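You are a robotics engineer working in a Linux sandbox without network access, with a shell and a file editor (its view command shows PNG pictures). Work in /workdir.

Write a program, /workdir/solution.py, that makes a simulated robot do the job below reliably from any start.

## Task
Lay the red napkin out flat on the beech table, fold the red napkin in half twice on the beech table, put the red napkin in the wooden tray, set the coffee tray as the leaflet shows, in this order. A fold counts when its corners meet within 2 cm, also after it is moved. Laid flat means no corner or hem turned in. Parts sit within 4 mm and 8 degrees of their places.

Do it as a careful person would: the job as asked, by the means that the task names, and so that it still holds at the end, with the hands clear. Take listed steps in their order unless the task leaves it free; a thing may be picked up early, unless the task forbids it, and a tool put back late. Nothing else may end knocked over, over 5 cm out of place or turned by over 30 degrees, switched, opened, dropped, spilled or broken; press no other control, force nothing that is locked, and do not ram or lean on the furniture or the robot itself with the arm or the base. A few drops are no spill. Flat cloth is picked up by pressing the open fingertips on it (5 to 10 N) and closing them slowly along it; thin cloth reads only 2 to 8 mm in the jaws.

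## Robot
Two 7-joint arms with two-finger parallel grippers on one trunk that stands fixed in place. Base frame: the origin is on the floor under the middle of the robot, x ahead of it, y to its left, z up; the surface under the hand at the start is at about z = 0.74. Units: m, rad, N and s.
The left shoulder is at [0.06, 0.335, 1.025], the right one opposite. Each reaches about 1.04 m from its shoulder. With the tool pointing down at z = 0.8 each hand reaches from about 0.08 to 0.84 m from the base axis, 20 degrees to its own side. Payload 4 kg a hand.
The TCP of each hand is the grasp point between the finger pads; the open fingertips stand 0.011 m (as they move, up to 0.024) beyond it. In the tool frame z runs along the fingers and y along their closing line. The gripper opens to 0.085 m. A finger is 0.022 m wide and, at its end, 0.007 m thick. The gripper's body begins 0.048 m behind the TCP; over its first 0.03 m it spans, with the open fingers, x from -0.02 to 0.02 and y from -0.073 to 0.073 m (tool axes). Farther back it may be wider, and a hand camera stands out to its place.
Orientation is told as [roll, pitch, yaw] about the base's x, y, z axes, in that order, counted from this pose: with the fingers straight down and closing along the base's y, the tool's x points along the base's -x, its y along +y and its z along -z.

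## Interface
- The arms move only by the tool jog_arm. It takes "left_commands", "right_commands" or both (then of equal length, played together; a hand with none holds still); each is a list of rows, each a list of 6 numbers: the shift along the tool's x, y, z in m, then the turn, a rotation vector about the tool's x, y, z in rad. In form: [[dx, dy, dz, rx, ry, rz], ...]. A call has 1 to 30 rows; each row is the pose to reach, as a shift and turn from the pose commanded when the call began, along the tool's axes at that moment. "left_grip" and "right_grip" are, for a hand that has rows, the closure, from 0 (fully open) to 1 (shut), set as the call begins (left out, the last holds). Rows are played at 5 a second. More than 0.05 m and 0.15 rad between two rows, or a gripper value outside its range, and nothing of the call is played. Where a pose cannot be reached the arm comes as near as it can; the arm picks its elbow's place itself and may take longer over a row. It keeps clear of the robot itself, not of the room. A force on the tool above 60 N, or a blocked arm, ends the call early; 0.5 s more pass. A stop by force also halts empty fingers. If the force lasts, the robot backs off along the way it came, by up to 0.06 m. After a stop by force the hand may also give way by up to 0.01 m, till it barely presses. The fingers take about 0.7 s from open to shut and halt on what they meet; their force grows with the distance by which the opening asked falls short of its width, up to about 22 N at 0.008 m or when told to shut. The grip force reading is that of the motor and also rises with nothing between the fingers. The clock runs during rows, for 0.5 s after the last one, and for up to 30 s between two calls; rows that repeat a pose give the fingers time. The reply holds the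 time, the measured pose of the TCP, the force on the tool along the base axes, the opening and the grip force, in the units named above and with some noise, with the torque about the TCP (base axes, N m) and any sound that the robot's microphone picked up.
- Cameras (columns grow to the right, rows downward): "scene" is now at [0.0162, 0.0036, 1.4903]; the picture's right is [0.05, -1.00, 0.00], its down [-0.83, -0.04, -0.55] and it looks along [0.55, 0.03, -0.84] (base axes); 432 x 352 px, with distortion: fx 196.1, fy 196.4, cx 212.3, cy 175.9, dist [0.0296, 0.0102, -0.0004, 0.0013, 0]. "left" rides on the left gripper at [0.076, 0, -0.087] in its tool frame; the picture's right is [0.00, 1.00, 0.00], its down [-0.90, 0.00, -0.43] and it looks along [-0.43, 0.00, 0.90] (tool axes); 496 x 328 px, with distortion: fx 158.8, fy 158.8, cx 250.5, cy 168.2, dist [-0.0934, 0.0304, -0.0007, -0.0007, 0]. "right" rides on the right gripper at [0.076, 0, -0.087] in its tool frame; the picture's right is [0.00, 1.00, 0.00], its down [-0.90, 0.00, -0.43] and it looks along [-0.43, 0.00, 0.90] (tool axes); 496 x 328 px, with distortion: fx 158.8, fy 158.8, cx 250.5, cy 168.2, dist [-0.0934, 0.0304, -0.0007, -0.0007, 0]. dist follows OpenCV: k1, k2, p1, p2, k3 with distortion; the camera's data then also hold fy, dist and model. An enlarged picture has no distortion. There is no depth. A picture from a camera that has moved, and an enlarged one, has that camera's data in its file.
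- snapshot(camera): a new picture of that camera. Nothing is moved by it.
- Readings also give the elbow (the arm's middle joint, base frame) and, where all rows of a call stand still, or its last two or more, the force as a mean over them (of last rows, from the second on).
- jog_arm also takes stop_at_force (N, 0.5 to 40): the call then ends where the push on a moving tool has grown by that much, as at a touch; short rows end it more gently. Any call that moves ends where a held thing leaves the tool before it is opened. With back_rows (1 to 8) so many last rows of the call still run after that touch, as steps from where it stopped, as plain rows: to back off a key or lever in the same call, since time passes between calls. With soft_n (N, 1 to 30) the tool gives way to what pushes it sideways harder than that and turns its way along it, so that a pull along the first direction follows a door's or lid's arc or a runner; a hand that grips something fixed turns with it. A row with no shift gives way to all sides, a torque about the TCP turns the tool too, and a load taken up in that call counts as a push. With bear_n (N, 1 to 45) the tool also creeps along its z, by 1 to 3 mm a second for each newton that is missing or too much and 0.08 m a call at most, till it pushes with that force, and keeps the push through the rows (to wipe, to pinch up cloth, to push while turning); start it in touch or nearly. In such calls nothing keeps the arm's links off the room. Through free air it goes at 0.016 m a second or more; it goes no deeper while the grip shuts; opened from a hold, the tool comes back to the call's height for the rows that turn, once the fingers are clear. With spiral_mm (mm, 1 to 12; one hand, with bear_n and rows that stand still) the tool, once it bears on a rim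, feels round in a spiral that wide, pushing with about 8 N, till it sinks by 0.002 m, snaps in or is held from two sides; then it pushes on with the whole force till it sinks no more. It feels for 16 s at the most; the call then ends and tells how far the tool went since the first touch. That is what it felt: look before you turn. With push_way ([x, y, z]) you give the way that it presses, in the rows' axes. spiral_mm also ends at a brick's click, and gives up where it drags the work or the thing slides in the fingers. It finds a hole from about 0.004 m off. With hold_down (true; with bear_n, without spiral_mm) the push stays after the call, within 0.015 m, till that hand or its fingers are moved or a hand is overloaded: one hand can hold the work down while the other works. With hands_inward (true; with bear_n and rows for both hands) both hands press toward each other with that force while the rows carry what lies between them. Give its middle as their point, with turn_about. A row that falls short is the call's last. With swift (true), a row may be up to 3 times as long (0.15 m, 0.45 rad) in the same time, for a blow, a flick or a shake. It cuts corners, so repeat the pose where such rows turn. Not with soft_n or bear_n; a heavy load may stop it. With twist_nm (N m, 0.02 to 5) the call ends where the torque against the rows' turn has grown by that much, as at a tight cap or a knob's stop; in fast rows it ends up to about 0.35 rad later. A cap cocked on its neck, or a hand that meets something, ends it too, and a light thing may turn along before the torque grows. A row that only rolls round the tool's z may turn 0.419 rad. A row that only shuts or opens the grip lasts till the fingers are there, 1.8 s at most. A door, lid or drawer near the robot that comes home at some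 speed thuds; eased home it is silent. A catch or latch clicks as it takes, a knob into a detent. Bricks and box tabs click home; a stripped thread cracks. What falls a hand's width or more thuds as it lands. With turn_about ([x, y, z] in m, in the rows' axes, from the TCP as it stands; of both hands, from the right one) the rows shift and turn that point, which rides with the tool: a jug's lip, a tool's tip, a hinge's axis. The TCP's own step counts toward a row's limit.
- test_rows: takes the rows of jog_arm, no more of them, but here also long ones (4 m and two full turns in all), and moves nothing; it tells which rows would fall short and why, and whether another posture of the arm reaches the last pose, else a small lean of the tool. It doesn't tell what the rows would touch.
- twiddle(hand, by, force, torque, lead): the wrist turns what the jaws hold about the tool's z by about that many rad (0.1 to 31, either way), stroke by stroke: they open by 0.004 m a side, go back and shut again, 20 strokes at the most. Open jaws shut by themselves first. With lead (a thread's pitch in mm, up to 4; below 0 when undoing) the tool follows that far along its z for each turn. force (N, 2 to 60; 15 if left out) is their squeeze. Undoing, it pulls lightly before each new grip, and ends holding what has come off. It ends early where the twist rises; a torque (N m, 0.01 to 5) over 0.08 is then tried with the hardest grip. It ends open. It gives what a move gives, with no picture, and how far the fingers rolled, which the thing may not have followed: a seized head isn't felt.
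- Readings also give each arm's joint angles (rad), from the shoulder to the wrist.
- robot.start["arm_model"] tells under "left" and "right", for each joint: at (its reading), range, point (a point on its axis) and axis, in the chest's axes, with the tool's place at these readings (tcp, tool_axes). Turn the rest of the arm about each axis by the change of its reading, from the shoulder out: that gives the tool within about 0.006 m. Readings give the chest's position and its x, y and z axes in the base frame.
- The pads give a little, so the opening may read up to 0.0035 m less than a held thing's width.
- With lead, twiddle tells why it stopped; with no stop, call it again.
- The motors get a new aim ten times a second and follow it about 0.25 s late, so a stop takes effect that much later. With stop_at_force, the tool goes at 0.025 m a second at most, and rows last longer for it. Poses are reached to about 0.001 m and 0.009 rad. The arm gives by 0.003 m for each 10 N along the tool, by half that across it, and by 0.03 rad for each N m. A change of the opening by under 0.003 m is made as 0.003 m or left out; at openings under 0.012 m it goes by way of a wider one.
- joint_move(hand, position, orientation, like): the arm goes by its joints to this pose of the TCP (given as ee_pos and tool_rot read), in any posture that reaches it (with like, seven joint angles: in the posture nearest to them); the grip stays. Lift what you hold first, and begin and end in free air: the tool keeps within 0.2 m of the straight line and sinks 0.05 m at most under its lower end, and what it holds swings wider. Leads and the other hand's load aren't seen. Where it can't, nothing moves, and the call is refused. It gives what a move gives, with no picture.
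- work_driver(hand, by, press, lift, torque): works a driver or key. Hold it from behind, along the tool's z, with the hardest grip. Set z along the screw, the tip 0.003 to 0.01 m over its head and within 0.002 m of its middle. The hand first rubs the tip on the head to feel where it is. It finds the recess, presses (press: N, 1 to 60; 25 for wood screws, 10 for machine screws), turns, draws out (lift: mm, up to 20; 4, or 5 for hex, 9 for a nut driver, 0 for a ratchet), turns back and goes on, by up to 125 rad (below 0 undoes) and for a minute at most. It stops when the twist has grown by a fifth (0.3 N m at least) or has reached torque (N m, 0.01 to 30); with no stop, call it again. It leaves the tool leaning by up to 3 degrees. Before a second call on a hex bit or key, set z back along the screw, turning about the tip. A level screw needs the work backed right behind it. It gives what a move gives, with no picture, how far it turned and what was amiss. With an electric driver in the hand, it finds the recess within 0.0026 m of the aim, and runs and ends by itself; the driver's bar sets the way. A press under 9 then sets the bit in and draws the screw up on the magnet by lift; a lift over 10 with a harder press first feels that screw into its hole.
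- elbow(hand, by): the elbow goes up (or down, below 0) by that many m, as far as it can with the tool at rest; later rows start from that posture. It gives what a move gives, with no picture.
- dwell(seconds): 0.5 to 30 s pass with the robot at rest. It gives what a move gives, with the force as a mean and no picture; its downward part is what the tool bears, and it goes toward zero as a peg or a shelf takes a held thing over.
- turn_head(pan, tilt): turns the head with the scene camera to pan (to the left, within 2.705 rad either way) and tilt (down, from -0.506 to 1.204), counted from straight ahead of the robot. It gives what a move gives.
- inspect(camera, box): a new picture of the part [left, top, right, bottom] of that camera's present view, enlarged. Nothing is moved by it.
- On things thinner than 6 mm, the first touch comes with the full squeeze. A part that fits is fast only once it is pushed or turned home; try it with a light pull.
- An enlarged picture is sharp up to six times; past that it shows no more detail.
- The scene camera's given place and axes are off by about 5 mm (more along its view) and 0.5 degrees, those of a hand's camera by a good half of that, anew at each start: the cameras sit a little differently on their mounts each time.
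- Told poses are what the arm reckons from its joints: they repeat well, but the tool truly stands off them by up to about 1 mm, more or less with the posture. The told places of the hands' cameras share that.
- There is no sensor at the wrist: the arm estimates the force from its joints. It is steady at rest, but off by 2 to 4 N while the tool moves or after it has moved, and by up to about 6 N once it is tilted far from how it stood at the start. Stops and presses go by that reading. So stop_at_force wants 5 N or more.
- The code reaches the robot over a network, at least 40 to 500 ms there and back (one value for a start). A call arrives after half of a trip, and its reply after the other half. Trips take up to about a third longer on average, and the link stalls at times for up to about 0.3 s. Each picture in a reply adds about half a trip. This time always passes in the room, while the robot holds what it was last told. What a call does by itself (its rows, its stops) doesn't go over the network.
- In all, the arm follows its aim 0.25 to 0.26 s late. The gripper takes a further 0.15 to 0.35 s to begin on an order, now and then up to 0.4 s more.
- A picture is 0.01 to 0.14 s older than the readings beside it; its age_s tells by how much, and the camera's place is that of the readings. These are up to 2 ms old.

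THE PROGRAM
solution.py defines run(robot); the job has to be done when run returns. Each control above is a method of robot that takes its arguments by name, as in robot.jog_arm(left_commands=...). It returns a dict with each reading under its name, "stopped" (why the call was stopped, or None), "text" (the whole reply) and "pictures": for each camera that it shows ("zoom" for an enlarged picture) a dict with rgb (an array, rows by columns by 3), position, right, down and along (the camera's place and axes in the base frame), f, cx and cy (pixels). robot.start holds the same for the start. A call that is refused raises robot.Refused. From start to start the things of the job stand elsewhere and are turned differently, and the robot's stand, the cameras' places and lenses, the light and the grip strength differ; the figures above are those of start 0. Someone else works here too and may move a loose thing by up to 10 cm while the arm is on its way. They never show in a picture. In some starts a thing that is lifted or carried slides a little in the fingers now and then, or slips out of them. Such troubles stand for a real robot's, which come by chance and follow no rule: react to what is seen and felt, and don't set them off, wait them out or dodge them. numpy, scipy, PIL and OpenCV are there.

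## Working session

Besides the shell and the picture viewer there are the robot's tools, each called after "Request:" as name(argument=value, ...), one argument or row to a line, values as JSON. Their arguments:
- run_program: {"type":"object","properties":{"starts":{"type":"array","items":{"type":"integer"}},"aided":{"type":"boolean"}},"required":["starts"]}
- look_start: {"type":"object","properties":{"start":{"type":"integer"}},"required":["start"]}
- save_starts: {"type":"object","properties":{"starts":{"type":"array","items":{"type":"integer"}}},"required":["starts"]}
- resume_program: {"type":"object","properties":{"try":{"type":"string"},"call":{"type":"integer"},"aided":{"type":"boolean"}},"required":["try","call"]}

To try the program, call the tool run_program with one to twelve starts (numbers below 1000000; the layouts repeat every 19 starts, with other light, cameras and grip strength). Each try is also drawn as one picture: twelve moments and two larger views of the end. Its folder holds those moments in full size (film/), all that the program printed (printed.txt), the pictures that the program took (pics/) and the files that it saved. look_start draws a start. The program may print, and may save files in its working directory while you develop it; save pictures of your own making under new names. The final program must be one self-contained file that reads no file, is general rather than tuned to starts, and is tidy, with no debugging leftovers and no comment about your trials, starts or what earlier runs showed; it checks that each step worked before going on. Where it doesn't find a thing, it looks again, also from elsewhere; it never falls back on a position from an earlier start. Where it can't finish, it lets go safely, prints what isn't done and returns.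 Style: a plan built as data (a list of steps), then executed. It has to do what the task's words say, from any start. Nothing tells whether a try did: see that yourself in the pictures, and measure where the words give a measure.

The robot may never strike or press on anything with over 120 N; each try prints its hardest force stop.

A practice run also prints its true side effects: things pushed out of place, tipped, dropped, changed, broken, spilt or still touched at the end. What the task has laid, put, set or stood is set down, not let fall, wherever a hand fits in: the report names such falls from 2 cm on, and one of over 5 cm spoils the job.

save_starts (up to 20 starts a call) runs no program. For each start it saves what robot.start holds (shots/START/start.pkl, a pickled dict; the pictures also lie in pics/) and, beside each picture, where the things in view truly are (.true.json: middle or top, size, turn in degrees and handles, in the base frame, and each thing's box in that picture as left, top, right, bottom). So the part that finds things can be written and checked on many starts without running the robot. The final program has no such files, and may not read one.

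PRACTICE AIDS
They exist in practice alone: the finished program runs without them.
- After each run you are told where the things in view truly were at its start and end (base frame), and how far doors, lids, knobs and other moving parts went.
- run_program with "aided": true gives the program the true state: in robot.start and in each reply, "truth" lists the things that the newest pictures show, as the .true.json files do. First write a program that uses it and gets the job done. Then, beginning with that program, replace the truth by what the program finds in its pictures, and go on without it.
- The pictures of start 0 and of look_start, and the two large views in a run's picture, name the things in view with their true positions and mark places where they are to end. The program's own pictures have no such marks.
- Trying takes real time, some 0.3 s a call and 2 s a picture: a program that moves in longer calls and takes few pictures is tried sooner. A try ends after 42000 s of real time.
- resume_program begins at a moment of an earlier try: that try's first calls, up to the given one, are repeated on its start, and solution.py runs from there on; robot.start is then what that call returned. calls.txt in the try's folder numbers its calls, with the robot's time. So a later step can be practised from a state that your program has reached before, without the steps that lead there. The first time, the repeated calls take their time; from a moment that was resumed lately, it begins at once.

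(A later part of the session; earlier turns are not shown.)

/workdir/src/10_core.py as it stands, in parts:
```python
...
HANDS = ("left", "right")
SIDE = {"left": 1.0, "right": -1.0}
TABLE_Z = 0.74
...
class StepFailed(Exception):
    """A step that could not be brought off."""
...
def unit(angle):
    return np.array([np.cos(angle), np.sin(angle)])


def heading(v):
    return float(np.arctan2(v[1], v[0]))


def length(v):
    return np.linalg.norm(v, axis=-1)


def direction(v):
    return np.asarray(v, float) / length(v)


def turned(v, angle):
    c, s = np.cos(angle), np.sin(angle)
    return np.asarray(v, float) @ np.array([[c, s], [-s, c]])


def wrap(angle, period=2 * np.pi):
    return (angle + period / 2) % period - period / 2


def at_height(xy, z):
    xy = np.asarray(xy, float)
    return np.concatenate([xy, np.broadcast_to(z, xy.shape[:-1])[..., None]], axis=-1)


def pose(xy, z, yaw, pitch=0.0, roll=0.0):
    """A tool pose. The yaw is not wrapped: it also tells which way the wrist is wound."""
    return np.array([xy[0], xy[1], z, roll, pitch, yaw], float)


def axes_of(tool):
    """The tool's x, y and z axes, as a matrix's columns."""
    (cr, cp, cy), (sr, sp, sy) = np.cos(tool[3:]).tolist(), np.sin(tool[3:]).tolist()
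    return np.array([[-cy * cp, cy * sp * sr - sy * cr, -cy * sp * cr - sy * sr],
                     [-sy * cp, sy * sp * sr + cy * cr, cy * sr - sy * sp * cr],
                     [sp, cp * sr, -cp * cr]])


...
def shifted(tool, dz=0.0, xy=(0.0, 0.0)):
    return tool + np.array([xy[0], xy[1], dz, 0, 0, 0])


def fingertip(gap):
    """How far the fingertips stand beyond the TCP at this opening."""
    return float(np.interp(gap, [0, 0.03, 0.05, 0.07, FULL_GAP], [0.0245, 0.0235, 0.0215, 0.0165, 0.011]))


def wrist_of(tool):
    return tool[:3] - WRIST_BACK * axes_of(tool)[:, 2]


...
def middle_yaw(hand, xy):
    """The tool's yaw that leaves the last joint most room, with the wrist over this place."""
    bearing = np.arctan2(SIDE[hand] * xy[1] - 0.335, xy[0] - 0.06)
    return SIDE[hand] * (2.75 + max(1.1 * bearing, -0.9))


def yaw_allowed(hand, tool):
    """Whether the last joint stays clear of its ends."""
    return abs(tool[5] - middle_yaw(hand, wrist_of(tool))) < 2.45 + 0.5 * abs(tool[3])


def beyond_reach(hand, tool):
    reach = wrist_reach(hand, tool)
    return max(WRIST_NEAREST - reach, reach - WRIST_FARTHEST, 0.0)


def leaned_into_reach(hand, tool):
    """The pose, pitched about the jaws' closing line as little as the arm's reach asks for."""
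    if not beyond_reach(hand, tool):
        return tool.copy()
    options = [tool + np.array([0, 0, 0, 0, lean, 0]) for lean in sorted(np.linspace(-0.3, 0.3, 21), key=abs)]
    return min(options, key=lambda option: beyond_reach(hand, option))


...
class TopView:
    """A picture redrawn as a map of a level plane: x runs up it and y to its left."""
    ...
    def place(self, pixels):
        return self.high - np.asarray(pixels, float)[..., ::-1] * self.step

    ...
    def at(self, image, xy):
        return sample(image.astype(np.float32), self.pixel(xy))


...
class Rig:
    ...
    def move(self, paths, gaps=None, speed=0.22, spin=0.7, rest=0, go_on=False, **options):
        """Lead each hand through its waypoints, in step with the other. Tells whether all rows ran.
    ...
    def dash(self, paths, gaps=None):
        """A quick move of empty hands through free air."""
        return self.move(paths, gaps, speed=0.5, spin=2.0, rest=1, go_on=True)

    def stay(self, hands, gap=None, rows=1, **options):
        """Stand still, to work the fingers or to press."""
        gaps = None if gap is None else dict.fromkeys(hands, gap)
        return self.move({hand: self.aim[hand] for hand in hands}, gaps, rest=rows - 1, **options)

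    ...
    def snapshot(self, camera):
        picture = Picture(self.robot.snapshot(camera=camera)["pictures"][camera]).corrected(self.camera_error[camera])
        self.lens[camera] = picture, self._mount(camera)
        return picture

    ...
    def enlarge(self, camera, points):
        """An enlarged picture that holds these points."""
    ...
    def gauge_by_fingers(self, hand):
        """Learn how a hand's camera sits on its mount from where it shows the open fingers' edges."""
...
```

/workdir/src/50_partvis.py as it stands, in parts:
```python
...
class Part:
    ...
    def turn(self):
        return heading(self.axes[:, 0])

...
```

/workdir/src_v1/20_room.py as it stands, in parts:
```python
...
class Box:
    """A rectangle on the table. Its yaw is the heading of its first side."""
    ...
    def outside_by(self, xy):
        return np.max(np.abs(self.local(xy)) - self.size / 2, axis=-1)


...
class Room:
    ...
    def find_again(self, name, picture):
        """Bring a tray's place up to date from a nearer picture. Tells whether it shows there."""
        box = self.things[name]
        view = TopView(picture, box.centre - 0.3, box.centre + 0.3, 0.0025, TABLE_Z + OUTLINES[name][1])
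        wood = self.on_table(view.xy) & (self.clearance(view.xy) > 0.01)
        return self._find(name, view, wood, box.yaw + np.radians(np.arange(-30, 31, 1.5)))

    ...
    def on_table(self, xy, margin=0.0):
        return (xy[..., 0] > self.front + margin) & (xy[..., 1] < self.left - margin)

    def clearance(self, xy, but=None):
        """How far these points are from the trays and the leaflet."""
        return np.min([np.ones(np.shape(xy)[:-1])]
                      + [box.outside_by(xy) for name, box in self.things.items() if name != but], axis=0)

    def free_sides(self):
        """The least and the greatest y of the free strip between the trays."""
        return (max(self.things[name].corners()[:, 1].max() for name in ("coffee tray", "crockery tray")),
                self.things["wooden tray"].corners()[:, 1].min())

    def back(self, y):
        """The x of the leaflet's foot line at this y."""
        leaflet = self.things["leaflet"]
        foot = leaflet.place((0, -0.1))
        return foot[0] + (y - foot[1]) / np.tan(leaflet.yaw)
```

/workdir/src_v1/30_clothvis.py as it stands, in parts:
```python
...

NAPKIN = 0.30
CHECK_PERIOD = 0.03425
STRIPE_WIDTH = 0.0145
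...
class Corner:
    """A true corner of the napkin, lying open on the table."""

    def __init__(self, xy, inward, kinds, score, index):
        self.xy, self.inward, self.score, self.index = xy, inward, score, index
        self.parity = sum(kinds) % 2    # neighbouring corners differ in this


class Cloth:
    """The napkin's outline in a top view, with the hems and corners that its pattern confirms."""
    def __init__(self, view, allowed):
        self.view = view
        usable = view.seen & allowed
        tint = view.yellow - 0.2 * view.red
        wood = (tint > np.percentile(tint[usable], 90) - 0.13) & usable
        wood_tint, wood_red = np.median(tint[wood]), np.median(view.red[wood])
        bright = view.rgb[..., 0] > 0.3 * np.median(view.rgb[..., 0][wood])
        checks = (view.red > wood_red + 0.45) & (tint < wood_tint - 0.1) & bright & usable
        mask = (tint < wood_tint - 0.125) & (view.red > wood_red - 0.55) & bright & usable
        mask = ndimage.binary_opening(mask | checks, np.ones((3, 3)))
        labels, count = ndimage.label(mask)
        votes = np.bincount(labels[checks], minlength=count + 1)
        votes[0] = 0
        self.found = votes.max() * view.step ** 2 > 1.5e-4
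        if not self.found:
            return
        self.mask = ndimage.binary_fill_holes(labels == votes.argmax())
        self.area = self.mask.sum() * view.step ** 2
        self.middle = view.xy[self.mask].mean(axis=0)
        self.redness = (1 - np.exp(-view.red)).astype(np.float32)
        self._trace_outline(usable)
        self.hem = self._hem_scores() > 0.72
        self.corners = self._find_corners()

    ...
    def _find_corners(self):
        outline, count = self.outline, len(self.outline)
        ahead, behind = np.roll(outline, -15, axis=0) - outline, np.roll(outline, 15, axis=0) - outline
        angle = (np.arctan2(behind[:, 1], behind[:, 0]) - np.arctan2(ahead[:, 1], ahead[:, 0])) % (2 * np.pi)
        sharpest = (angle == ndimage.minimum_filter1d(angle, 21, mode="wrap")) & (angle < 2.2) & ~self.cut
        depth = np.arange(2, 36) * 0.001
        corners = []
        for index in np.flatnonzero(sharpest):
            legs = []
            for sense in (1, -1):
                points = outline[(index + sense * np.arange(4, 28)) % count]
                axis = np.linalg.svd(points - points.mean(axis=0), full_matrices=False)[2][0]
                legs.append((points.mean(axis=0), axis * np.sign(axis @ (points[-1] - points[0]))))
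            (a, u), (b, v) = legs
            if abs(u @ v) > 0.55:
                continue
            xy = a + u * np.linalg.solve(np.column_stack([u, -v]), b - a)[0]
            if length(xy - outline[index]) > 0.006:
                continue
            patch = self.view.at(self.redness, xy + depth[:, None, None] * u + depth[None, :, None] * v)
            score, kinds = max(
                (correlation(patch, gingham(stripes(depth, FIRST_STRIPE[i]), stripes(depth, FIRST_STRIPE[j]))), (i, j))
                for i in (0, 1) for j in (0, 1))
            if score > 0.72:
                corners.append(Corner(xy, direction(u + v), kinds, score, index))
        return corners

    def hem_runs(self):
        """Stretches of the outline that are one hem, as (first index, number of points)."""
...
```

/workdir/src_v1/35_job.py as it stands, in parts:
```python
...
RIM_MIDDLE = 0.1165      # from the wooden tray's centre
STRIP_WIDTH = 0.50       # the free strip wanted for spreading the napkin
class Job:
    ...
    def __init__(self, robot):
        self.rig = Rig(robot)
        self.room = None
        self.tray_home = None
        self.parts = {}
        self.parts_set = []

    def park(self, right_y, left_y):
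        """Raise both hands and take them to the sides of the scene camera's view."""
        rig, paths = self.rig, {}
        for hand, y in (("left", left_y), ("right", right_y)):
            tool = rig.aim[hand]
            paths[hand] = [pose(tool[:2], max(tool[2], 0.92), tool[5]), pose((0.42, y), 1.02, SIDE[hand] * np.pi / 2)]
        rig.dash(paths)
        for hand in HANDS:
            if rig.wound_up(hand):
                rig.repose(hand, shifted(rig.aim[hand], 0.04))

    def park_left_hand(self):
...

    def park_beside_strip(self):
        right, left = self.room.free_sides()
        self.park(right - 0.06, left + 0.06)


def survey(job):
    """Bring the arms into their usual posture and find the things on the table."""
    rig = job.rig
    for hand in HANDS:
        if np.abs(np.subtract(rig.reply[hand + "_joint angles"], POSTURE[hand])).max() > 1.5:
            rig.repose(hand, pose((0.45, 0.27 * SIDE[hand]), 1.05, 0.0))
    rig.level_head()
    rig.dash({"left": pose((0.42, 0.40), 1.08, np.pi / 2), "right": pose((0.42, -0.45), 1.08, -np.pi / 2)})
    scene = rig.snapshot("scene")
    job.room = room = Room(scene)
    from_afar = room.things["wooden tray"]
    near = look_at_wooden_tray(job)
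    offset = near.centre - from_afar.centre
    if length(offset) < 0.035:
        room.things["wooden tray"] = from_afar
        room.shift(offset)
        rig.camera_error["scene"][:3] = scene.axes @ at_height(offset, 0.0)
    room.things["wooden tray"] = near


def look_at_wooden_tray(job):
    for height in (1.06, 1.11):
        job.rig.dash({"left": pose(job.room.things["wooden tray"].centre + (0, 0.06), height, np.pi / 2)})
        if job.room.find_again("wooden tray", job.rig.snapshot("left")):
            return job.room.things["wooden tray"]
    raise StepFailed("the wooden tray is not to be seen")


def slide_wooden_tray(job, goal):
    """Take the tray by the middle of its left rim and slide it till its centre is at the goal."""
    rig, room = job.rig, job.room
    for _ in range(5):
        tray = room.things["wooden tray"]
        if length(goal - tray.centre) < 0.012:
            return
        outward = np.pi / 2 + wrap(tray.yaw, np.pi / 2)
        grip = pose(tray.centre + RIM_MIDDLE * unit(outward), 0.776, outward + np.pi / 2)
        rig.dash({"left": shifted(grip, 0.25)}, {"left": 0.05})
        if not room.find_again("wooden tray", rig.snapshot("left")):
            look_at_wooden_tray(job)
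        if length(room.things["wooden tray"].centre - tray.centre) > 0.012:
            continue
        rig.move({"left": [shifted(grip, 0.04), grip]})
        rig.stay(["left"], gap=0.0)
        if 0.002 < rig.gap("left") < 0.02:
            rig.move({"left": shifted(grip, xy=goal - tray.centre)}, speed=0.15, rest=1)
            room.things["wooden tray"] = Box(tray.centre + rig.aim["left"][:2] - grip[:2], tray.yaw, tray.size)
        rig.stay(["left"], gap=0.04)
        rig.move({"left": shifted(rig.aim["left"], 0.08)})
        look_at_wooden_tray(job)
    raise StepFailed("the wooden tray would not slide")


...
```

View /tmp/m0.png

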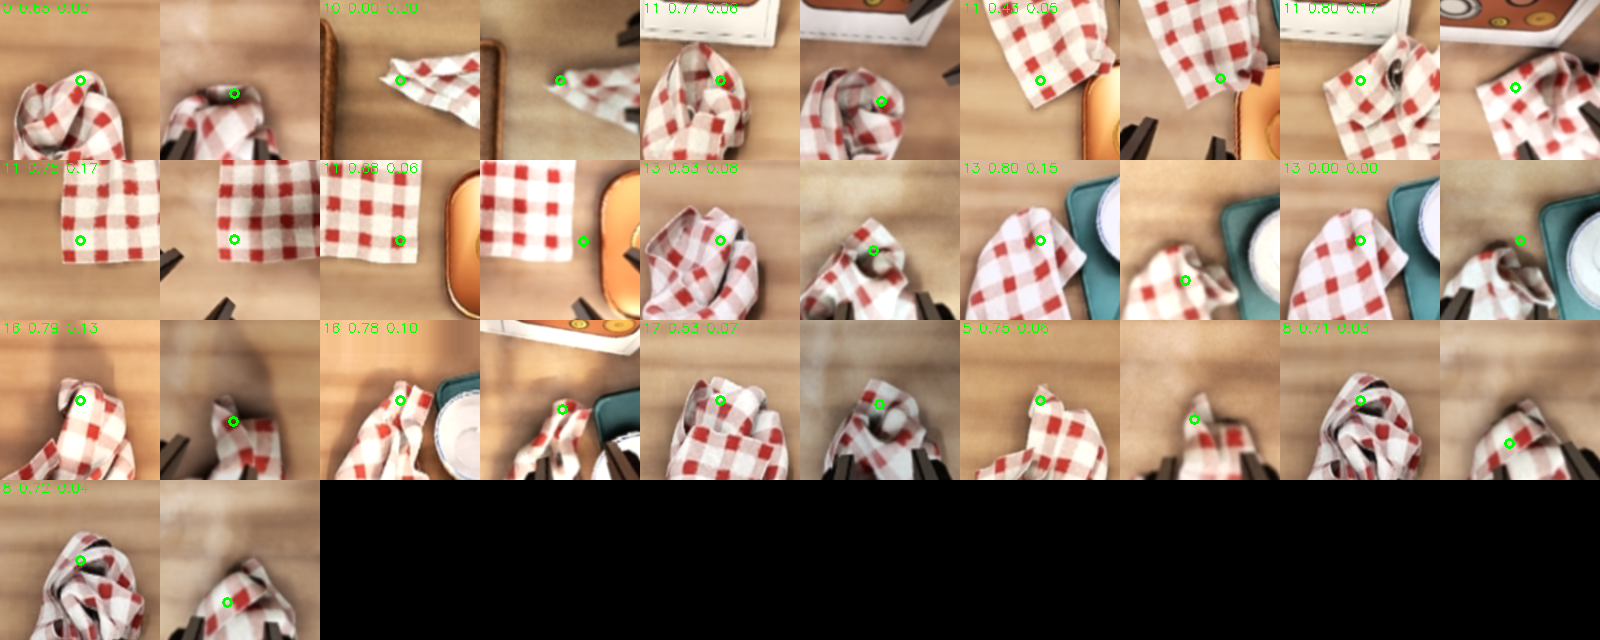

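```bash
cd /workdir; python3 - <<'E'
p='src/30_clothvis.py'; s=open(p).read()
s=s.replace("NAPKIN = 0.30\n","NAPKIN = 0.295\n")
s=s.replace('''    def __init__(self, xy, inward, kinds, score, index):
        self.xy, self.inward, self.score, self.index = xy, inward, score, index
''','''    def __init__(self, xy, legs, kinds, score, index):
        self.xy, self.legs, self.score, self.index = xy, legs, score, index
''')
s=s.replace("Corner(xy, direction(u + v), kinds, score, index)","Corner(xy, (u, v), kinds, score, index)")
s=s.replace("self.found = votes.max() * view.step ** 2 > 1.5e-4","self.found = votes.max() * view.step ** 2 > 4e-5")
s=s.replace("checks = (view.red > wood_red + 0.45)","checks = (view.red > wood_red + 0.4)")
s+='''
    def weave_at(self, xy):
        """The heading of the checks about these places, to within a quarter turn."""
        down, right = np.gradient(cv2.GaussianBlur(self.redness, (0, 0), 1.5))
        slope = down + 1j * right
        votes = slope ** 4 / (np.abs(slope) ** 2 + 1e-9) * ndimage.binary_erosion(self.mask, iterations=4)
        real, imaginary = (self.view.at(cv2.GaussianBlur(part, (0, 0), 12), xy) for part in (votes.real, votes.imag))
        return np.arctan2(imaginary, real) / 4

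    def quadrangle(self):
        """The outline's four outermost points: far left, near left, near right and far right."""
        yaw = wrap(np.radians(cv2.minAreaRect((1000 * self.outline).astype(np.float32))[2]), np.pi / 2)
        return self.outline[np.argmax(self.outline @ unit(yaw + np.pi / 4 + np.pi / 2 * np.arange(4)), axis=0)]

    def sides(self):
        """The lengths of the quadrangle's left, near, right and far sides."""
        corners = self.quadrangle()
        return length(np.roll(corners, -1, axis=0) - corners)

    def bulge(self):
        """How far the outline strays from the quadrangle."""
        polygon = (1000 * self.quadrangle()).astype(np.float32)
        return max(abs(cv2.pointPolygonTest(polygon, point, True)) for point in (1000 * self.outline[::4]).tolist()) / 1000

    def edge_towards(self, xy, way):
        """Where a line from this place in this direction leaves the cloth."""
        ahead, aside = turned(self.outline - xy, -heading(way)).T
        return xy + way * ahead[np.abs(aside) < max(0.01, 2 * np.abs(aside).min())].max()

    def _features(self):
        silhouette = cv2.GaussianBlur(self.mask.astype(np.float32), (0, 0), 2)
        return np.dstack([silhouette, 1.2 * self.redness, self.view.yellow]).astype(np.float32)

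    def shift_to(self, other, xy):
        """How far the part about this place lies elsewhere in another picture, and how alike the two are."""
        offsets = -np.moveaxis(np.mgrid[-40:41, -40:41], 0, -1) * other.view.step
        likeness = cv2.matchTemplate(other._features(), self.view.at(self._features(), xy + offsets), cv2.TM_CCOEFF_NORMED)
        shifts = other.view.xy[40:-40, 40:-40] - xy
        best = np.unravel_index(np.argmax(likeness - 4 * length(shifts) - (length(shifts) > 0.045)), likeness.shape)
        return shifts[best], float(likeness[best])
'''
open(p,'w').write(s)

p='src/35_job.py'; s=open(p).read()
s=s.replace('''        self.tray_home = None
''','''        self.tray_shift = np.zeros(2)    # how far the robot itself has slid the wooden tray
        self.misses = 0                  # pinches in a row that did not get the napkin
        self.chance = np.random.default_rng(0)
''')
s=s.replace('''    def park_beside_strip(self):
        right, left = self.room.free_sides()
        self.park(right - 0.06, left + 0.06)
''','''    def park_beside_strip(self):
        right, left = self.room.free_sides()
        self.park(min(right - 0.06, -0.28), max(left + 0.06, 0.28))

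    def strip_middle(self):
        """The y at which the napkin is laid out."""
        right, left = self.room.free_sides()
        return float(np.clip(0.0, right + 0.21, max(left - 0.21, right + 0.21)))
''')
s=s.replace('''    scene = rig.snapshot("scene")
''','''    for hand in HANDS:
        rig.gauge_by_fingers(hand)
    scene = rig.snapshot("scene")
''')
a=s.index("def slide_wooden_tray"); 
s=s[:a]+'''def slide_wooden_tray(job, shift):
    """Take the tray by the middle of its left rim and slide it, till it has been slid by this much in all."""
    rig, room = job.rig, job.room
    for _ in range(6):
        tray = room.things["wooden tray"]
        if length(shift - job.tray_shift) < 0.012:
            return
        outward = np.pi / 2 + wrap(tray.yaw, np.pi / 2)
        grip = pose(tray.centre + RIM_MIDDLE * unit(outward), 0.776, outward + np.pi / 2)
        rig.dash({"left": shifted(grip, 0.25)}, {"left": 0.045})
        if not room.find_again("wooden tray", rig.snapshot("left")):
            look_at_wooden_tray(job)
        if length(room.things["wooden tray"].centre - tray.centre) > 0.012:
            continue
        rig.move({"left": shifted(grip, 0.03)}, rest=1)
        if rig.move({"left": grip}, speed=0.025, stop_at_force=8):
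            rig.stay(["left"], gap=0.0)
            if 0.002 < rig.gap("left") < 0.02:
                rig.move({"left": shifted(grip, xy=shift - job.tray_shift)}, speed=0.15, rest=1)
                way = rig.aim["left"][:2] - grip[:2]
                job.tray_shift += way
                room.things["wooden tray"] = Box(tray.centre + way, tray.yaw, tray.size)
            rig.stay(["left"], gap=0.04)
        rig.move({"left": shifted(rig.aim["left"], 0.08)}, go_on=True)
        look_at_wooden_tray(job)
    raise StepFailed("the wooden tray would not slide")


def make_room(job):
    """Slide the wooden tray aside, as far as spreading the napkin needs."""
    room = job.room
    right, left = room.free_sides()
    way = min(STRIP_WIDTH - (left - right), room.left - 0.01 - room.things["wooden tray"].corners()[:, 1].max())
    if way > 0.03:
        slide_wooden_tray(job, job.tray_shift + (0, way))


def return_wooden_tray(job):
    slide_wooden_tray(job, np.zeros(2))
'''
open(p,'w').write(s)
E
git -C /workdir status >/dev/null 2>&1; rm src/40_flatten.py
cat > src/40_handling.py <<'E'


# ---------------------------------------------------------------- handling the napkin

SHUT_TIP = fingertip(0.0)
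HELD_GAP = 0.001         # the jaws read less than this when they are empty
RIDGE_INSET = 0.016      # from a hem to a pinch whose ridge runs away from that hem
RIDGE_OFFSET = 0.0255    # from a hem to a pinch whose ridge runs along that hem

# Discs that cover a hand seen from above: how far ahead of the TCP, how far aside, and the radius.
HAND_DISCS = np.array([(0, 0, 0.055), (-0.075, 0, 0.035), (0, 0.05, 0.022), (0, -0.05, 0.022)])


class Pinch:
    """A place to take the napkin by, and the heading of the ridge that the jaws raise there."""

    def __init__(self, spot, ridge, opening, lean=(0.0, 0.0)):
        self.spot, self.ridge, self.opening, self.lean = spot, ridge, opening, lean

    def tool(self, hand, height):
        """The pose with the open fingertips this high over the place."""
        z = TABLE_Z + height + fingertip(self.opening) - SHUT_TIP
        return within_reach(hand, fingertips_at(self.spot, z, self.ridge, self.lean))


def fingertips_at(xy, z, yaw, lean=(0.0, 0.0)):
    """The pose that brings the shut fingertips here, with the hand leaning over by this vector of angles."""
    ahead, aside = turned(lean, -yaw)
    tool = pose(xy, z, yaw, ahead, -aside)
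    tool[:3] -= SHUT_TIP * axes_of(tool)[:, 2]
    return tool


def within_reach(hand, tool):
    """The pose, leaned about its fingertips if the arm's reach asks for it."""
    leaned = leaned_into_reach(hand, tool)
    leaned[:3] += SHUT_TIP * (axes_of(tool)[:, 2] - axes_of(leaned)[:, 2])
    leaned[2] += 0.011 * abs(leaned[4] - tool[4])
    return leaned


def hand_discs(tool):
    return tool[:2] + turned(HAND_DISCS[:, :2], tool[5])


def awkwardness(room, hand, tool):
    """How ill a pose near the table suits an arm, and how near it comes to the leaflet."""
    x, y = hand_discs(tool).T
    return (3 * (not yaw_allowed(hand, tool)) + 60 * beyond_reach(hand, tool) + abs(tool[4])
            + 60 * max((x + HAND_DISCS[:, 2] - room.back(y)).max() - 0.015, 0))


def crowding(first, second):
    """By how much the two hands or their wrists would overlap."""
    radii = HAND_DISCS[:, 2]
    overlap = radii[:, None] + radii - length(hand_discs(first)[:, None] - hand_discs(second))
    return max(overlap.max(), 0.125 - length(wrist_of(first) - wrist_of(second)), 0)


def see_cloth(job, picture, low, high, in_tray=False):
    room, view = job.room, TopView(picture, low, high)
    allowed = room.on_table(view.xy, 0.002) & (room.clearance(view.xy, "wooden tray" if in_tray else None) > 0.004)
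    return Cloth(view, allowed & (view.xy[..., 0] < room.back(view.xy[..., 1]) - 0.006))


def look_at_napkin(job):
    """The napkin as the scene camera shows it, with the hands out of the way."""
    room = job.room
    job.park_beside_strip()
    right, left = room.free_sides()
    for margin in (0.02, 0.3):
        low = (room.front - 0.01, right - margin)
        high = (max(room.back(right), room.back(left)), left + margin)
        picture = job.rig.enlarge("scene", at_height([low, high, (low[0], high[1]), (high[0], low[1])], TABLE_Z))
        cloth = see_cloth(job, picture, low, high, in_tray=margin > 0.1)
        if cloth.found and cloth.area > 0.005:
            return cloth
    raise StepFailed("the napkin is not to be seen")


def follow(job, waypoints, **options):
    """Lead the hands through these sets of poses, also if the cloth leaves one of them on the way."""
    return job.rig.move({hand: [tools[hand] for tools in waypoints] for hand in waypoints[0]}, go_on=True, **options)


def holding(job, hands):
    return [hand for hand in hands if job.rig.gap(hand) > HELD_GAP]


def approach(job, cloth, pinches):
    """Hover over the pinches and correct them by the hands' own cameras. Tells whether the napkin is still there."""
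    rig = job.rig
    hover = {hand: pinch.tool(hand, 0.105) for hand, pinch in pinches.items()}
    rig.dash({hand: [pose(0.7 * rig.aim[hand][:2] + 0.3 * tool[:2], 0.97, tool[5]), shifted(tool, 0.03), tool]
              for hand, tool in hover.items()}, {hand: pinch.opening for hand, pinch in pinches.items()})
    for hand, pinch in pinches.items():
        if length(rig.aim[hand][:3] - hover[hand][:3]) > 0.01:
            return False
        near = see_cloth(job, rig.snapshot(hand), pinch.spot - 0.11, pinch.spot + 0.11, in_tray=True)
        shift, likeness = cloth.shift_to(near, pinch.spot) if near.found else (0.0, 0.0)
        if likeness > 0.55:
            pinch.spot = pinch.spot + shift
        elif job.misses < 2:
            return False
    return True


def slack_for(pinches):
    """How far each hand goes toward the other before closing, so that the jaws need not stretch the cloth."""
    if len(pinches) == 1:
        return dict.fromkeys(pinches, np.zeros(2))
    line = direction(pinches["left"].spot - pinches["right"].spot)
    return {hand: -SIDE[hand] * line * pinch.opening / 2 * abs(line @ unit(pinch.ridge + np.pi / 2))
            for hand, pinch in pinches.items()}


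def press_and_close(job, pinches, force):
    rig, slack = job.rig, slack_for(pinches)
    rig.move({hand: pinch.tool(hand, 0.005) for hand, pinch in pinches.items()}, speed=0.14)
    rig.move({hand: [rig.aim[hand]] * 3 + [shifted(rig.aim[hand], xy=slack[hand])] for hand in pinches},
             speed=0.04, bear_n=force)
    rig.stay(pinches, gap=0.0, rows=4, bear_n=force)


def take(job, cloth, pinches, force=7):
    """Pinch the napkin at these places. Tells whether every hand holds it; if not, none is left on it."""
    if approach(job, cloth, pinches):
        press_and_close(job, pinches, force)
        if len(holding(job, pinches)) == len(pinches):
            job.misses = 0
            return True
        let_go(job, {hand: pinch.opening for hand, pinch in pinches.items()},
               {hand: -slack for hand, slack in slack_for(pinches).items()})
    job.misses += 1
    return False


def let_go(job, openings, sweeps):
    """Open the fingers while they rest on the cloth and sweep it, which smooths the pinched ridge out again."""
    rig = job.rig
    rig.stay(openings, rows=2, bear_n=4)
    rig.move({hand: shifted(rig.aim[hand], xy=sweeps[hand]) for hand in openings}, openings,
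             speed=0.04, rest=2, go_on=True, bear_n=4)
    rig.move({hand: shifted(rig.aim[hand], 0.06) for hand in openings}, speed=0.15, go_on=True)
E
cat > src/42_flatten.py <<'E'


# ---------------------------------------------------------------- laying the napkin flat

HANG_Z = 1.075           # of the fingertips, with the napkin hanging clear of the table
SPREADS = 20


class Hold(Pinch):
    """A pinch on the outline, with what is known of the place: the hems it lies on and the corner it is."""

    def __init__(self, spot, ridge, opening, worth, hems=(), corner=None):
        super().__init__(spot, ridge, opening)
        self.worth, self.hems, self.corner = worth, set(hems) - {-1}, corner

    def with_yaw(self, yaw):
        hold = copy.copy(self)
        hold.ridge = yaw
        return hold


def holds_on(job, cloth):
    """The places at which the napkin can be taken. Each miss makes the jaws open wider."""
    room, outline, normal, count = job.room, cloth.outline, cloth.normal, len(cloth.outline)
    wider = 0.008 * min(job.misses, 2)
    hem_at = np.full(count, -1)
    for number, (first, size) in enumerate(cloth.hem_runs()):
        hem_at[(first + np.arange(size)) % count] = number if size > 30 else -1
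    holds = [Hold(corner.xy + RIDGE_INSET * along + (RIDGE_OFFSET + wider / 2) * across, heading(along), 0.04 + wider,
                  2 * corner.score - 0.7, hem_at[[corner.index - 5, (corner.index + 5) % count]], corner)
             for corner in cloth.corners for along, across in (corner.legs, corner.legs[::-1])]
    inward = np.roll(outline, 22, axis=0) + np.roll(outline, -22, axis=0) - 2 * outline
    sharpness = np.sum(inward * normal, axis=1) / 0.044
    tips = (sharpness == ndimage.maximum_filter1d(sharpness, 25, mode="wrap")) & (sharpness > 0.4)
    inward = inward * (sharpness > 0)[:, None] + 0.01 * normal
    spots = outline + 0.025 * inward / length(inward)[:, None]
    weave = cloth.weave_at(spots)
    for i in np.flatnonzero((tips | (np.arange(count) % 14 == 0)) & ~cloth.cut):
        if any(length(corner.xy - outline[i]) < 0.04 for corner in cloth.corners):
            continue
        if hem_at[i] >= 0 and sharpness[i] < 0.2:
            holds.append(Hold(outline[i] + RIDGE_INSET * normal[i], heading(normal[i]), 0.05 + wider, 0.45, [hem_at[i]]))
        else:
            holds += [Hold(spots[i], weave[i] + quarter, 0.05 + wider, 0.7 * sharpness[i] * tips[i])
                      for quarter in (0, np.pi / 2)]

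    def free(hold):
        fingers = hold.spot + np.outer((1, -1), unit(hold.ridge + np.pi / 2)) * (hold.opening / 2 + 0.004)
        off_rim = np.abs(room.things["wooden tray"].outside_by(fingers) + 0.005).min() > 0.02
        return (room.on_table(fingers, 0.008).all() and room.clearance(fingers, but="wooden tray").min() > 0.02
                and off_rim and cloth.view.at(cloth.mask, hold.spot) > 0.5)

    return [hold for hold in holds if free(hold)]


def share_a_hem(first, second):
    """Whether two holds are neighbouring corners."""
    return bool(first.corner and second.corner and first.corner.parity != second.corner.parity
                and min(first.corner.score, second.corner.score) > 0.77 and length(first.spot - second.spot) < 0.30)


def promise(first, second):
    """How well the napkin is likely to open when it hangs from these two holds."""
    line = first.spot - second.spot
    span, worth = length(line), first.worth + second.worth
    if span < 0.15:
        return -np.inf
    worth += sum(0.4 * abs(unit(hold.ridge) @ line) / span for hold in (first, second) if hold.corner)
    if share_a_hem(first, second):
        return worth + 3
    if first.hems & second.hems:
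        return worth + 1 + 3 * span
    return worth - 8 * max(span - 0.24, 0) - 2 * bool(first.corner and second.corner)


class Spread:
    """One go at spreading the napkin: lift it, pull it taut between the hands, and draw it over the table."""

    def __init__(self, job, holds):
        self.job, self.y = job, job.strip_middle()
        room = job.room
        self.far = min(room.back(self.y + 0.17), room.back(self.y - 0.17))
        self.turn, self.way, self.span, self.widest = 0.0, 1, 0.0, 0.0
        self.by_corners = len(holds) == 2 and share_a_hem(*holds.values())
        if len(holds) == 2:
            line = holds["left"].spot - holds["right"].spot
            self.turn = wrap(np.pi / 2 - heading(line))
            self.span = length(line) - sum(length(slack) for slack in slack_for(holds).values())
            self.widest = 0.35
        if self.by_corners:
            self.way = 1 if sum(turned(sum(hold.corner.legs), self.turn)[0] for hold in holds.values()) < 0 else -1
            self.widest = NAPKIN - sum(RIDGE_INSET if abs(unit(hold.ridge) @ direction(line)) > 0.707
                                       else RIDGE_OFFSET + hold.opening / 2 for hold in holds.values())
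        self.end = min(self.far - 0.03, room.front + 0.35) - 0.06 if self.way > 0 else room.front + 0.085
        choices = [self._wrist_choices(hand, hold) for hand, hold in holds.items()]
        self.cost, best = min(((self._cost(choice), choice) for choice in itertools.product(*choices)),
                              key=lambda option: option[0])
        self.holds = {hand: hold for hand, (_, hold, _) in zip(holds, best)}
        self.last_yaws = {hand: yaw for hand, (_, _, yaw) in zip(holds, best)}

    def _wrist_choices(self, hand, hold):
        """The best ways to turn a wrist: what each costs, the hold with its yaw, and the yaw at the end."""
        room, choices = self.job.room, []
        middle = middle_yaw(hand, hold.spot)
        nearest = middle + wrap(hold.ridge - middle, np.pi)
        for yaw in (nearest, nearest - np.sign(nearest - middle) * np.pi):
            first = awkwardness(room, hand, hold.with_yaw(yaw).tool(hand, 0.0))
            for quarters in (np.floor, np.ceil):
                last_yaw = quarters((yaw + self.turn) / (np.pi / 2)) * np.pi / 2
                last = fingertips_at((self.end, self.y + SIDE[hand] * self.span / 2), TABLE_Z, last_yaw)
                twist = abs(last_yaw - yaw - self.turn) * (1.5 if self.by_corners else 0.25)
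                cost = first + awkwardness(room, hand, within_reach(hand, last)) + twist
                choices.append((cost + 0.02 * abs(SIDE[hand] * yaw - 1.6), hold.with_yaw(yaw), last_yaw))
        return choices

    def _cost(self, choice):
        cost = sum(part[0] for part in choice)
        if len(choice) == 1:
            return cost
        holds = {hand: hold for hand, (_, hold, _) in zip(HANDS, choice)}
        slack, parked = slack_for(holds), self.job.rig.aim
        down = [shifted(hold.tool(hand, 0.0), xy=slack[hand]) for hand, hold in holds.items()]
        pairs = [down, [shifted(tool, xy=0.2 * (parked[hand][:2] - tool[:2])) for hand, tool in zip(HANDS, down)],
                 [pose((0, SIDE[hand] * self.span / 2), 1, yaw) for hand, (_, _, yaw) in zip(HANDS, choice)]]
        return (cost + 100 * max(crowding(*pair) for pair in pairs) + 4 * max(abs(self.turn) - 1.65, 0)
                + 0.08 * abs(self.turn) + 0.3 * (self.way < 0))

    def _poses(self, hands, middle, z, span, part=1.0):
        """The hands about this middle, with this part of their turn done."""
        line = unit(np.pi / 2 - (1 - part) * self.turn)
        yaws = {hand: (1 - part) * self.holds[hand].ridge + part * self.last_yaws[hand] for hand in hands}
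        return {hand: within_reach(hand, fingertips_at(middle + SIDE[hand] * line * span / 2, z, yaws[hand]))
                for hand in hands}

    def _tips(self, hands):
        rig = self.job.rig
        tips = np.array([(rig.aim[hand][:3] + SHUT_TIP * axes_of(rig.aim[hand])[:, 2])[:2] for hand in hands])
        return tips.mean(axis=0), length(tips[0] - tips[-1])

    def run(self, cloth):
        job, rig, front = self.job, self.job.rig, self.job.room.front
        if not take(job, cloth, self.holds):
            return
        hands = list(self.holds)
        start, span = self._tips(hands)
        above = np.array([front + 0.03 if self.way > 0 else min(self.end + 0.27, self.far - 0.03), self.y])
        follow(job, [self._poses(hands, start + part * (above - start), z, span, part)
                     for part, z in ((0, 0.80), (0.25, 0.90), (0.5, 0.98), (0.75, 1.04), (1, HANG_Z))])
        if len(holding(job, hands)) == 2 and self.widest > span + 0.004:
            taut = not rig.move(self._poses(hands, above, HANG_Z, self.widest), stop_at_force=5)
            span = self._tips(hands)[1] - 0.01 * taut
        held = holding(job, hands)
        if len(held) == 1 < len(hands):
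            other, = set(hands) - set(held)
            rig.dash({other: pose((0.42, 0.38 * SIDE[other]), 1.08, rig.aim[other][5])})
            hands, span = held, 0.0
        if held:
            self._lay(hands, span, above[0])

    def _lay(self, hands, span, start):
        """Lay the napkin down behind the hands: drawn over the table's front edge, or lowered toward the robot."""
        front, end, way = self.job.room.front, self.end, self.way
        if way > 0:
            path = [(front - 0.025, 1.035), (front - 0.025, 0.915), (front + 0.11, 0.80)]
        else:
            path = [(start + part * (end - start), z) for part, z in ((0, 1.035), (0.2, 0.985), (0.5, 0.90), (0.8, 0.815))]
        path += [(end + 0.008 * way, 0.772), (end, TABLE_Z + 0.004)]
        follow(self.job, [self._poses(hands, np.array([x, self.y]), z, span) for x, z in path], speed=0.18)
        sweeps = {}
        for hand in hands:
            outward, across = np.array([way, SIDE[hand] * (span > 0)]), unit(self.last_yaws[hand] + np.pi / 2)
            sweeps[hand] = outward * (0.015, 0.004) + across * (across @ outward) * self.holds[hand].opening / 2
        let_go(self.job, {hand: self.holds[hand].opening + 0.004 for hand in hands}, sweeps)


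def plan_spread(job, cloth, one_handed):
    """The most promising way to lift the napkin that also suits the arms."""
    holds = holds_on(job, cloth)
    if not holds:
        raise StepFailed("no part of the napkin lies free")
    for hold in holds:
        hold.worth += job.chance.normal(0, 0.06 + 0.15 * job.misses)
    pairs = [(promise(*pair), pair) for pair in itertools.combinations(holds, 2) if not one_handed]
    best, best_value = None, -1.0
    for value, pair in sorted(pairs, key=lambda option: -option[0])[:60]:
        for left, right in (pair, pair[::-1]):
            if value > best_value and left.spot[1] > right.spot[1] - 0.06:
                spread = Spread(job, {"left": left, "right": right})
                if value - spread.cost > best_value and spread.cost < 1.5:
                    best, best_value = spread, value - spread.cost
    if best:
        return best
    singles = sorted(holds, key=lambda hold: -hold.worth - 4 * length(hold.spot - cloth.middle))[:6]
    spreads = [(hold, Spread(job, {hand: hold})) for hold in singles for hand in HANDS]
    return min(spreads, key=lambda option: option[1].cost + 0.1 * singles.index(option[0]))[1]


def smooth_out(job, cloth):
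    """Stroke the corners outward with the shut fingertips, two opposite ones at a time."""
    rig, corners = job.rig, cloth.quadrangle()
    for left, right in (corners[[0, 2]], corners[[1, 3]]):
        line = direction(left - right)
        spots = {"left": left - 0.026 * line, "right": right + 0.026 * line}
        above, down = ({hand: within_reach(hand, fingertips_at(spot, z, SIDE[hand] * np.pi / 2))
                        for hand, spot in spots.items()} for z in (0.80, TABLE_Z + 0.005))
        rig.dash(above, dict.fromkeys(HANDS, 0.0))
        rig.move(down, speed=0.12)
        stroke = np.clip((NAPKIN * np.sqrt(2) - length(left - right)) / 2, 0, 0.02) + 0.006
        rig.move({hand: [rig.aim[hand]] * 3 + [shifted(rig.aim[hand], xy=SIDE[hand] * stroke * line)] for hand in HANDS},
                 speed=0.04, rest=1, bear_n=4)
        rig.move({hand: shifted(rig.aim[hand], 0.06) for hand in HANDS}, speed=0.15)


def lies_flat(cloth, slack=0.0):
    """Whether the outline is the whole square, with no corner or hem turned in."""
    return (cloth.area > (0.965 - 3 * slack) * NAPKIN ** 2 and cloth.sides().min() > 0.278 - slack
            and cloth.bulge() < 0.012 + slack / 2 and cloth.hem.mean() > 0.8)


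def flatten(job):
    """Spread the napkin again and again, each time by the best places that show, till it lies flat."""
    smoothed, areas = 0, []
    for _ in range(SPREADS):
        cloth = look_at_napkin(job)
        if lies_flat(cloth, 0.004 * smoothed) and (len(cloth.corners) == 4 or not smoothed):
            return
        if len(cloth.corners) == 4 and lies_flat(cloth, 0.03) and smoothed < 2:
            smooth_out(job, cloth)
            smoothed += 1
            continue
        areas += [cloth.area] * (not job.misses)
        stuck = len(areas) > 3 and max(areas[-3:]) < 0.5 * NAPKIN ** 2
        spread = plan_spread(job, cloth, one_handed=stuck or job.misses > 3)
        if len(spread.holds) == 1:
            areas.clear()
        spread.run(cloth)
        smoothed = 0
    raise StepFailed("the napkin would not lie flat")
E
cat > src/45_fold.py <<'E'


# ---------------------------------------------------------------- folding the napkin and putting it away

FORWARD = np.array([1.0, 0.0])
FOLD_TRIES = 4


def is_rectangle(cloth, size, slack):
    """Whether the outline is a rectangle of this depth and width."""
    return np.abs(cloth.sides() - np.tile(size, 2)).max() < slack and cloth.bulge() < slack


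def axes_across(cloth):
    """The middle of a rectangular outline, and the directions forward and to the left along its sides."""
    far_left, near_left, near_right, far_right = corners = cloth.quadrangle()
    leftward = direction(far_left + near_left - near_right - far_right)
    return corners.mean(axis=0), turned(leftward, -np.pi / 2), leftward


def slip_off(job, hands, way, reach):
    """Open the leaning fingers a little and draw them off the crease that they have laid down."""
    rig = job.rig
    rig.stay(hands, gap=0.02, rows=2)
    rig.move({hand: [shifted(rig.aim[hand], 0.0, way * reach), shifted(rig.aim[hand], 0.07, way * (reach + 0.015))]
              for hand in hands}, speed=0.1, go_on=True)


def fold_once(job):
    """Lift the napkin by the middles of its side hems, so that it hangs folded, and draw it onto the table."""
    front, y = job.room.front, job.strip_middle()
    for _ in range(FOLD_TRIES):
        cloth = look_at_napkin(job)
        if not is_rectangle(cloth, (NAPKIN, NAPKIN), 0.035):
            break
        corners = cloth.quadrangle()
        middles = {"left": corners[:2].mean(axis=0), "right": corners[2:].mean(axis=0)}
        line = direction(middles["left"] - middles["right"])
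        pinches = {hand: Pinch(cloth.edge_towards(middle, SIDE[hand] * line) - SIDE[hand] * RIDGE_INSET * line,
                               heading(line) - np.pi * (hand == "right"), 0.042 + 0.004 * job.misses)
                   for hand, middle in middles.items()}
        if not take(job, cloth, pinches):
            continue
        span = length(pinches["left"].spot - pinches["right"].spot)
        path = [{hand: fingertips_at(pinch.spot, 0.92, pinch.ridge) for hand, pinch in pinches.items()}]
        path += [{hand: fingertips_at((front + x, y + SIDE[hand] * span / 2), z, SIDE[hand] * np.pi / 2, 0.5 * FORWARD)
                  for hand in HANDS} for x, z in ((-0.03, 0.92), (-0.03, 0.81), (0.06, 0.77), (0.21, 0.751))]
        follow(job, path, speed=0.15, rest=1)
        slip_off(job, HANDS, FORWARD, 0.03)
        if is_rectangle(look_at_napkin(job), (NAPKIN / 2, NAPKIN), 0.02):
            return
        break
    raise StepFailed("the first fold is not true")


def fold_again(job):
    """Lift the folded strip by the middles of its long edges, and lay it down toward the left."""
    for _ in range(FOLD_TRIES):
        cloth = look_at_napkin(job)
        if not is_rectangle(cloth, (NAPKIN / 2, NAPKIN), 0.025):
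            break
        middle, forward, leftward = axes_across(cloth)
        near, far = cloth.edge_towards(middle, -forward), cloth.edge_towards(middle, forward)
        pinches = {"left": Pinch(far - 0.017 * forward, heading(forward) + np.pi, FOLD2[0], 0.05 * forward),
                   "right": Pinch(near + FOLD2[1] * forward, heading(forward), FOLD2[0], -0.05 * forward)}
        if not take(job, cloth, pinches, force=FOLD2[2]):
            continue
        top, last = 0.93 - FOLD2[0] / 2, min(0.055, 0.085 - middle[1])

        def poses(along, z, lean):
            return {hand: fingertips_at(pinch.spot + along * leftward, z, pinch.ridge, pinch.lean + lean * leftward)
                    for hand, pinch in pinches.items()}

        follow(job, [poses(0, top, 0)], speed=0.15, rest=1)
        follow(job, [poses(last - 0.225, top, 0.4)], speed=0.15, rest=2)
        follow(job, [poses(last + along, z, 0.4) for along, z in
                     ((-0.205, top - 0.028), (-0.095, top - 0.068), (-0.035, 0.79), (0, 0.755))], speed=0.12, rest=1)
        slip_off(job, HANDS, leftward, 0.045)
        if is_rectangle(look_at_napkin(job), (NAPKIN / 2, NAPKIN / 2), 0.045):
            return
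        break
    raise StepFailed("the second fold is not true")


def scoop_up(job):
    """Take the folded napkin by the middle of its far crease. Returns that crease's outward direction.

    One finger holds the layers down while the other, on the table, pushes them all up against it.
    """
    rig = job.rig
    for _ in range(FOLD_TRIES):
        cloth = look_at_napkin(job)
        middle, forward, leftward = axes_across(cloth)
        pinch = Pinch(cloth.edge_towards(middle, forward) - 0.021 * forward, heading(leftward), 0.06, 0.09 * forward)
        if approach(job, cloth, {"left": pinch}):
            rig.move({"left": pinch.tool("left", 0.007)}, speed=0.12)
            rig.stay(["left"], rows=4, bear_n=7)
            for gap in (0.045, 0.03, 0.015, 0.0):
                rig.move({"left": shifted(rig.aim["left"], xy=-0.0075 * forward)}, {"left": gap}, speed=0.02, bear_n=7)
            if holding(job, ["left"]):
                job.misses = 0
                return forward
            let_go(job, {"left": 0.054}, {"left": 0.027 * forward})
        job.misses += 1
    raise StepFailed("the folded napkin could not be picked up")


def move_folded(job, find_place):
    """Lift the folded napkin, which lets its layers hang true, and lay it down at a place."""
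    rig = job.rig
    forward = scoop_up(job)
    spot, yaw = rig.aim["left"][:2].copy(), rig.aim["left"][5]
    follow(job, [{"left": fingertips_at(spot - back * forward, z, yaw)} for back, z in ((0.03, 0.82), (0.06, 0.905))],
           speed=0.15, rest=1)
    centre, way, floor = find_place()
    yaw += wrap(heading(way) - heading(forward))
    follow(job, [{"left": within_reach("left", fingertips_at(centre + along * way, z, yaw))} for along, z in
                 ((-0.16, 0.905), (-0.15, 0.85), (-0.08, 0.815), (-0.02, 0.785), (0.025, floor + 0.007))],
           speed=0.12, spin=0.5, rest=1)
    rig.stay(["left"], rows=2, bear_n=4)
    for gap in (0.018, 0.036, 0.054):
        rig.move({"left": shifted(rig.aim["left"], xy=0.009 * way)}, {"left": gap}, speed=0.025, go_on=True, bear_n=4)
    rig.move({"left": shifted(rig.aim["left"], 0.1)}, speed=0.12, go_on=True)


def square_up(job):
    move_folded(job, lambda: (np.array([job.room.front + 0.17, job.strip_middle()]), FORWARD, TABLE_Z))
    look_at_napkin(job)


def put_away(job):
    def in_wooden_tray():
        tray = job.room.things["wooden tray"]
        return tray.centre, unit(np.pi / 2 + wrap(tray.yaw, np.pi / 2)), TABLE_Z + 0.005

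    look_at_wooden_tray(job)
    move_folded(job, in_wooden_tray)
E
grep -n "camera_place\|leaned_pinch" src/*.py
```

```text
src/55_coffee.py:52:        near_leaflet = job.room.things["leaflet"].outside_by(np.array([tool[:2], camera_place(tool)])).min()
```

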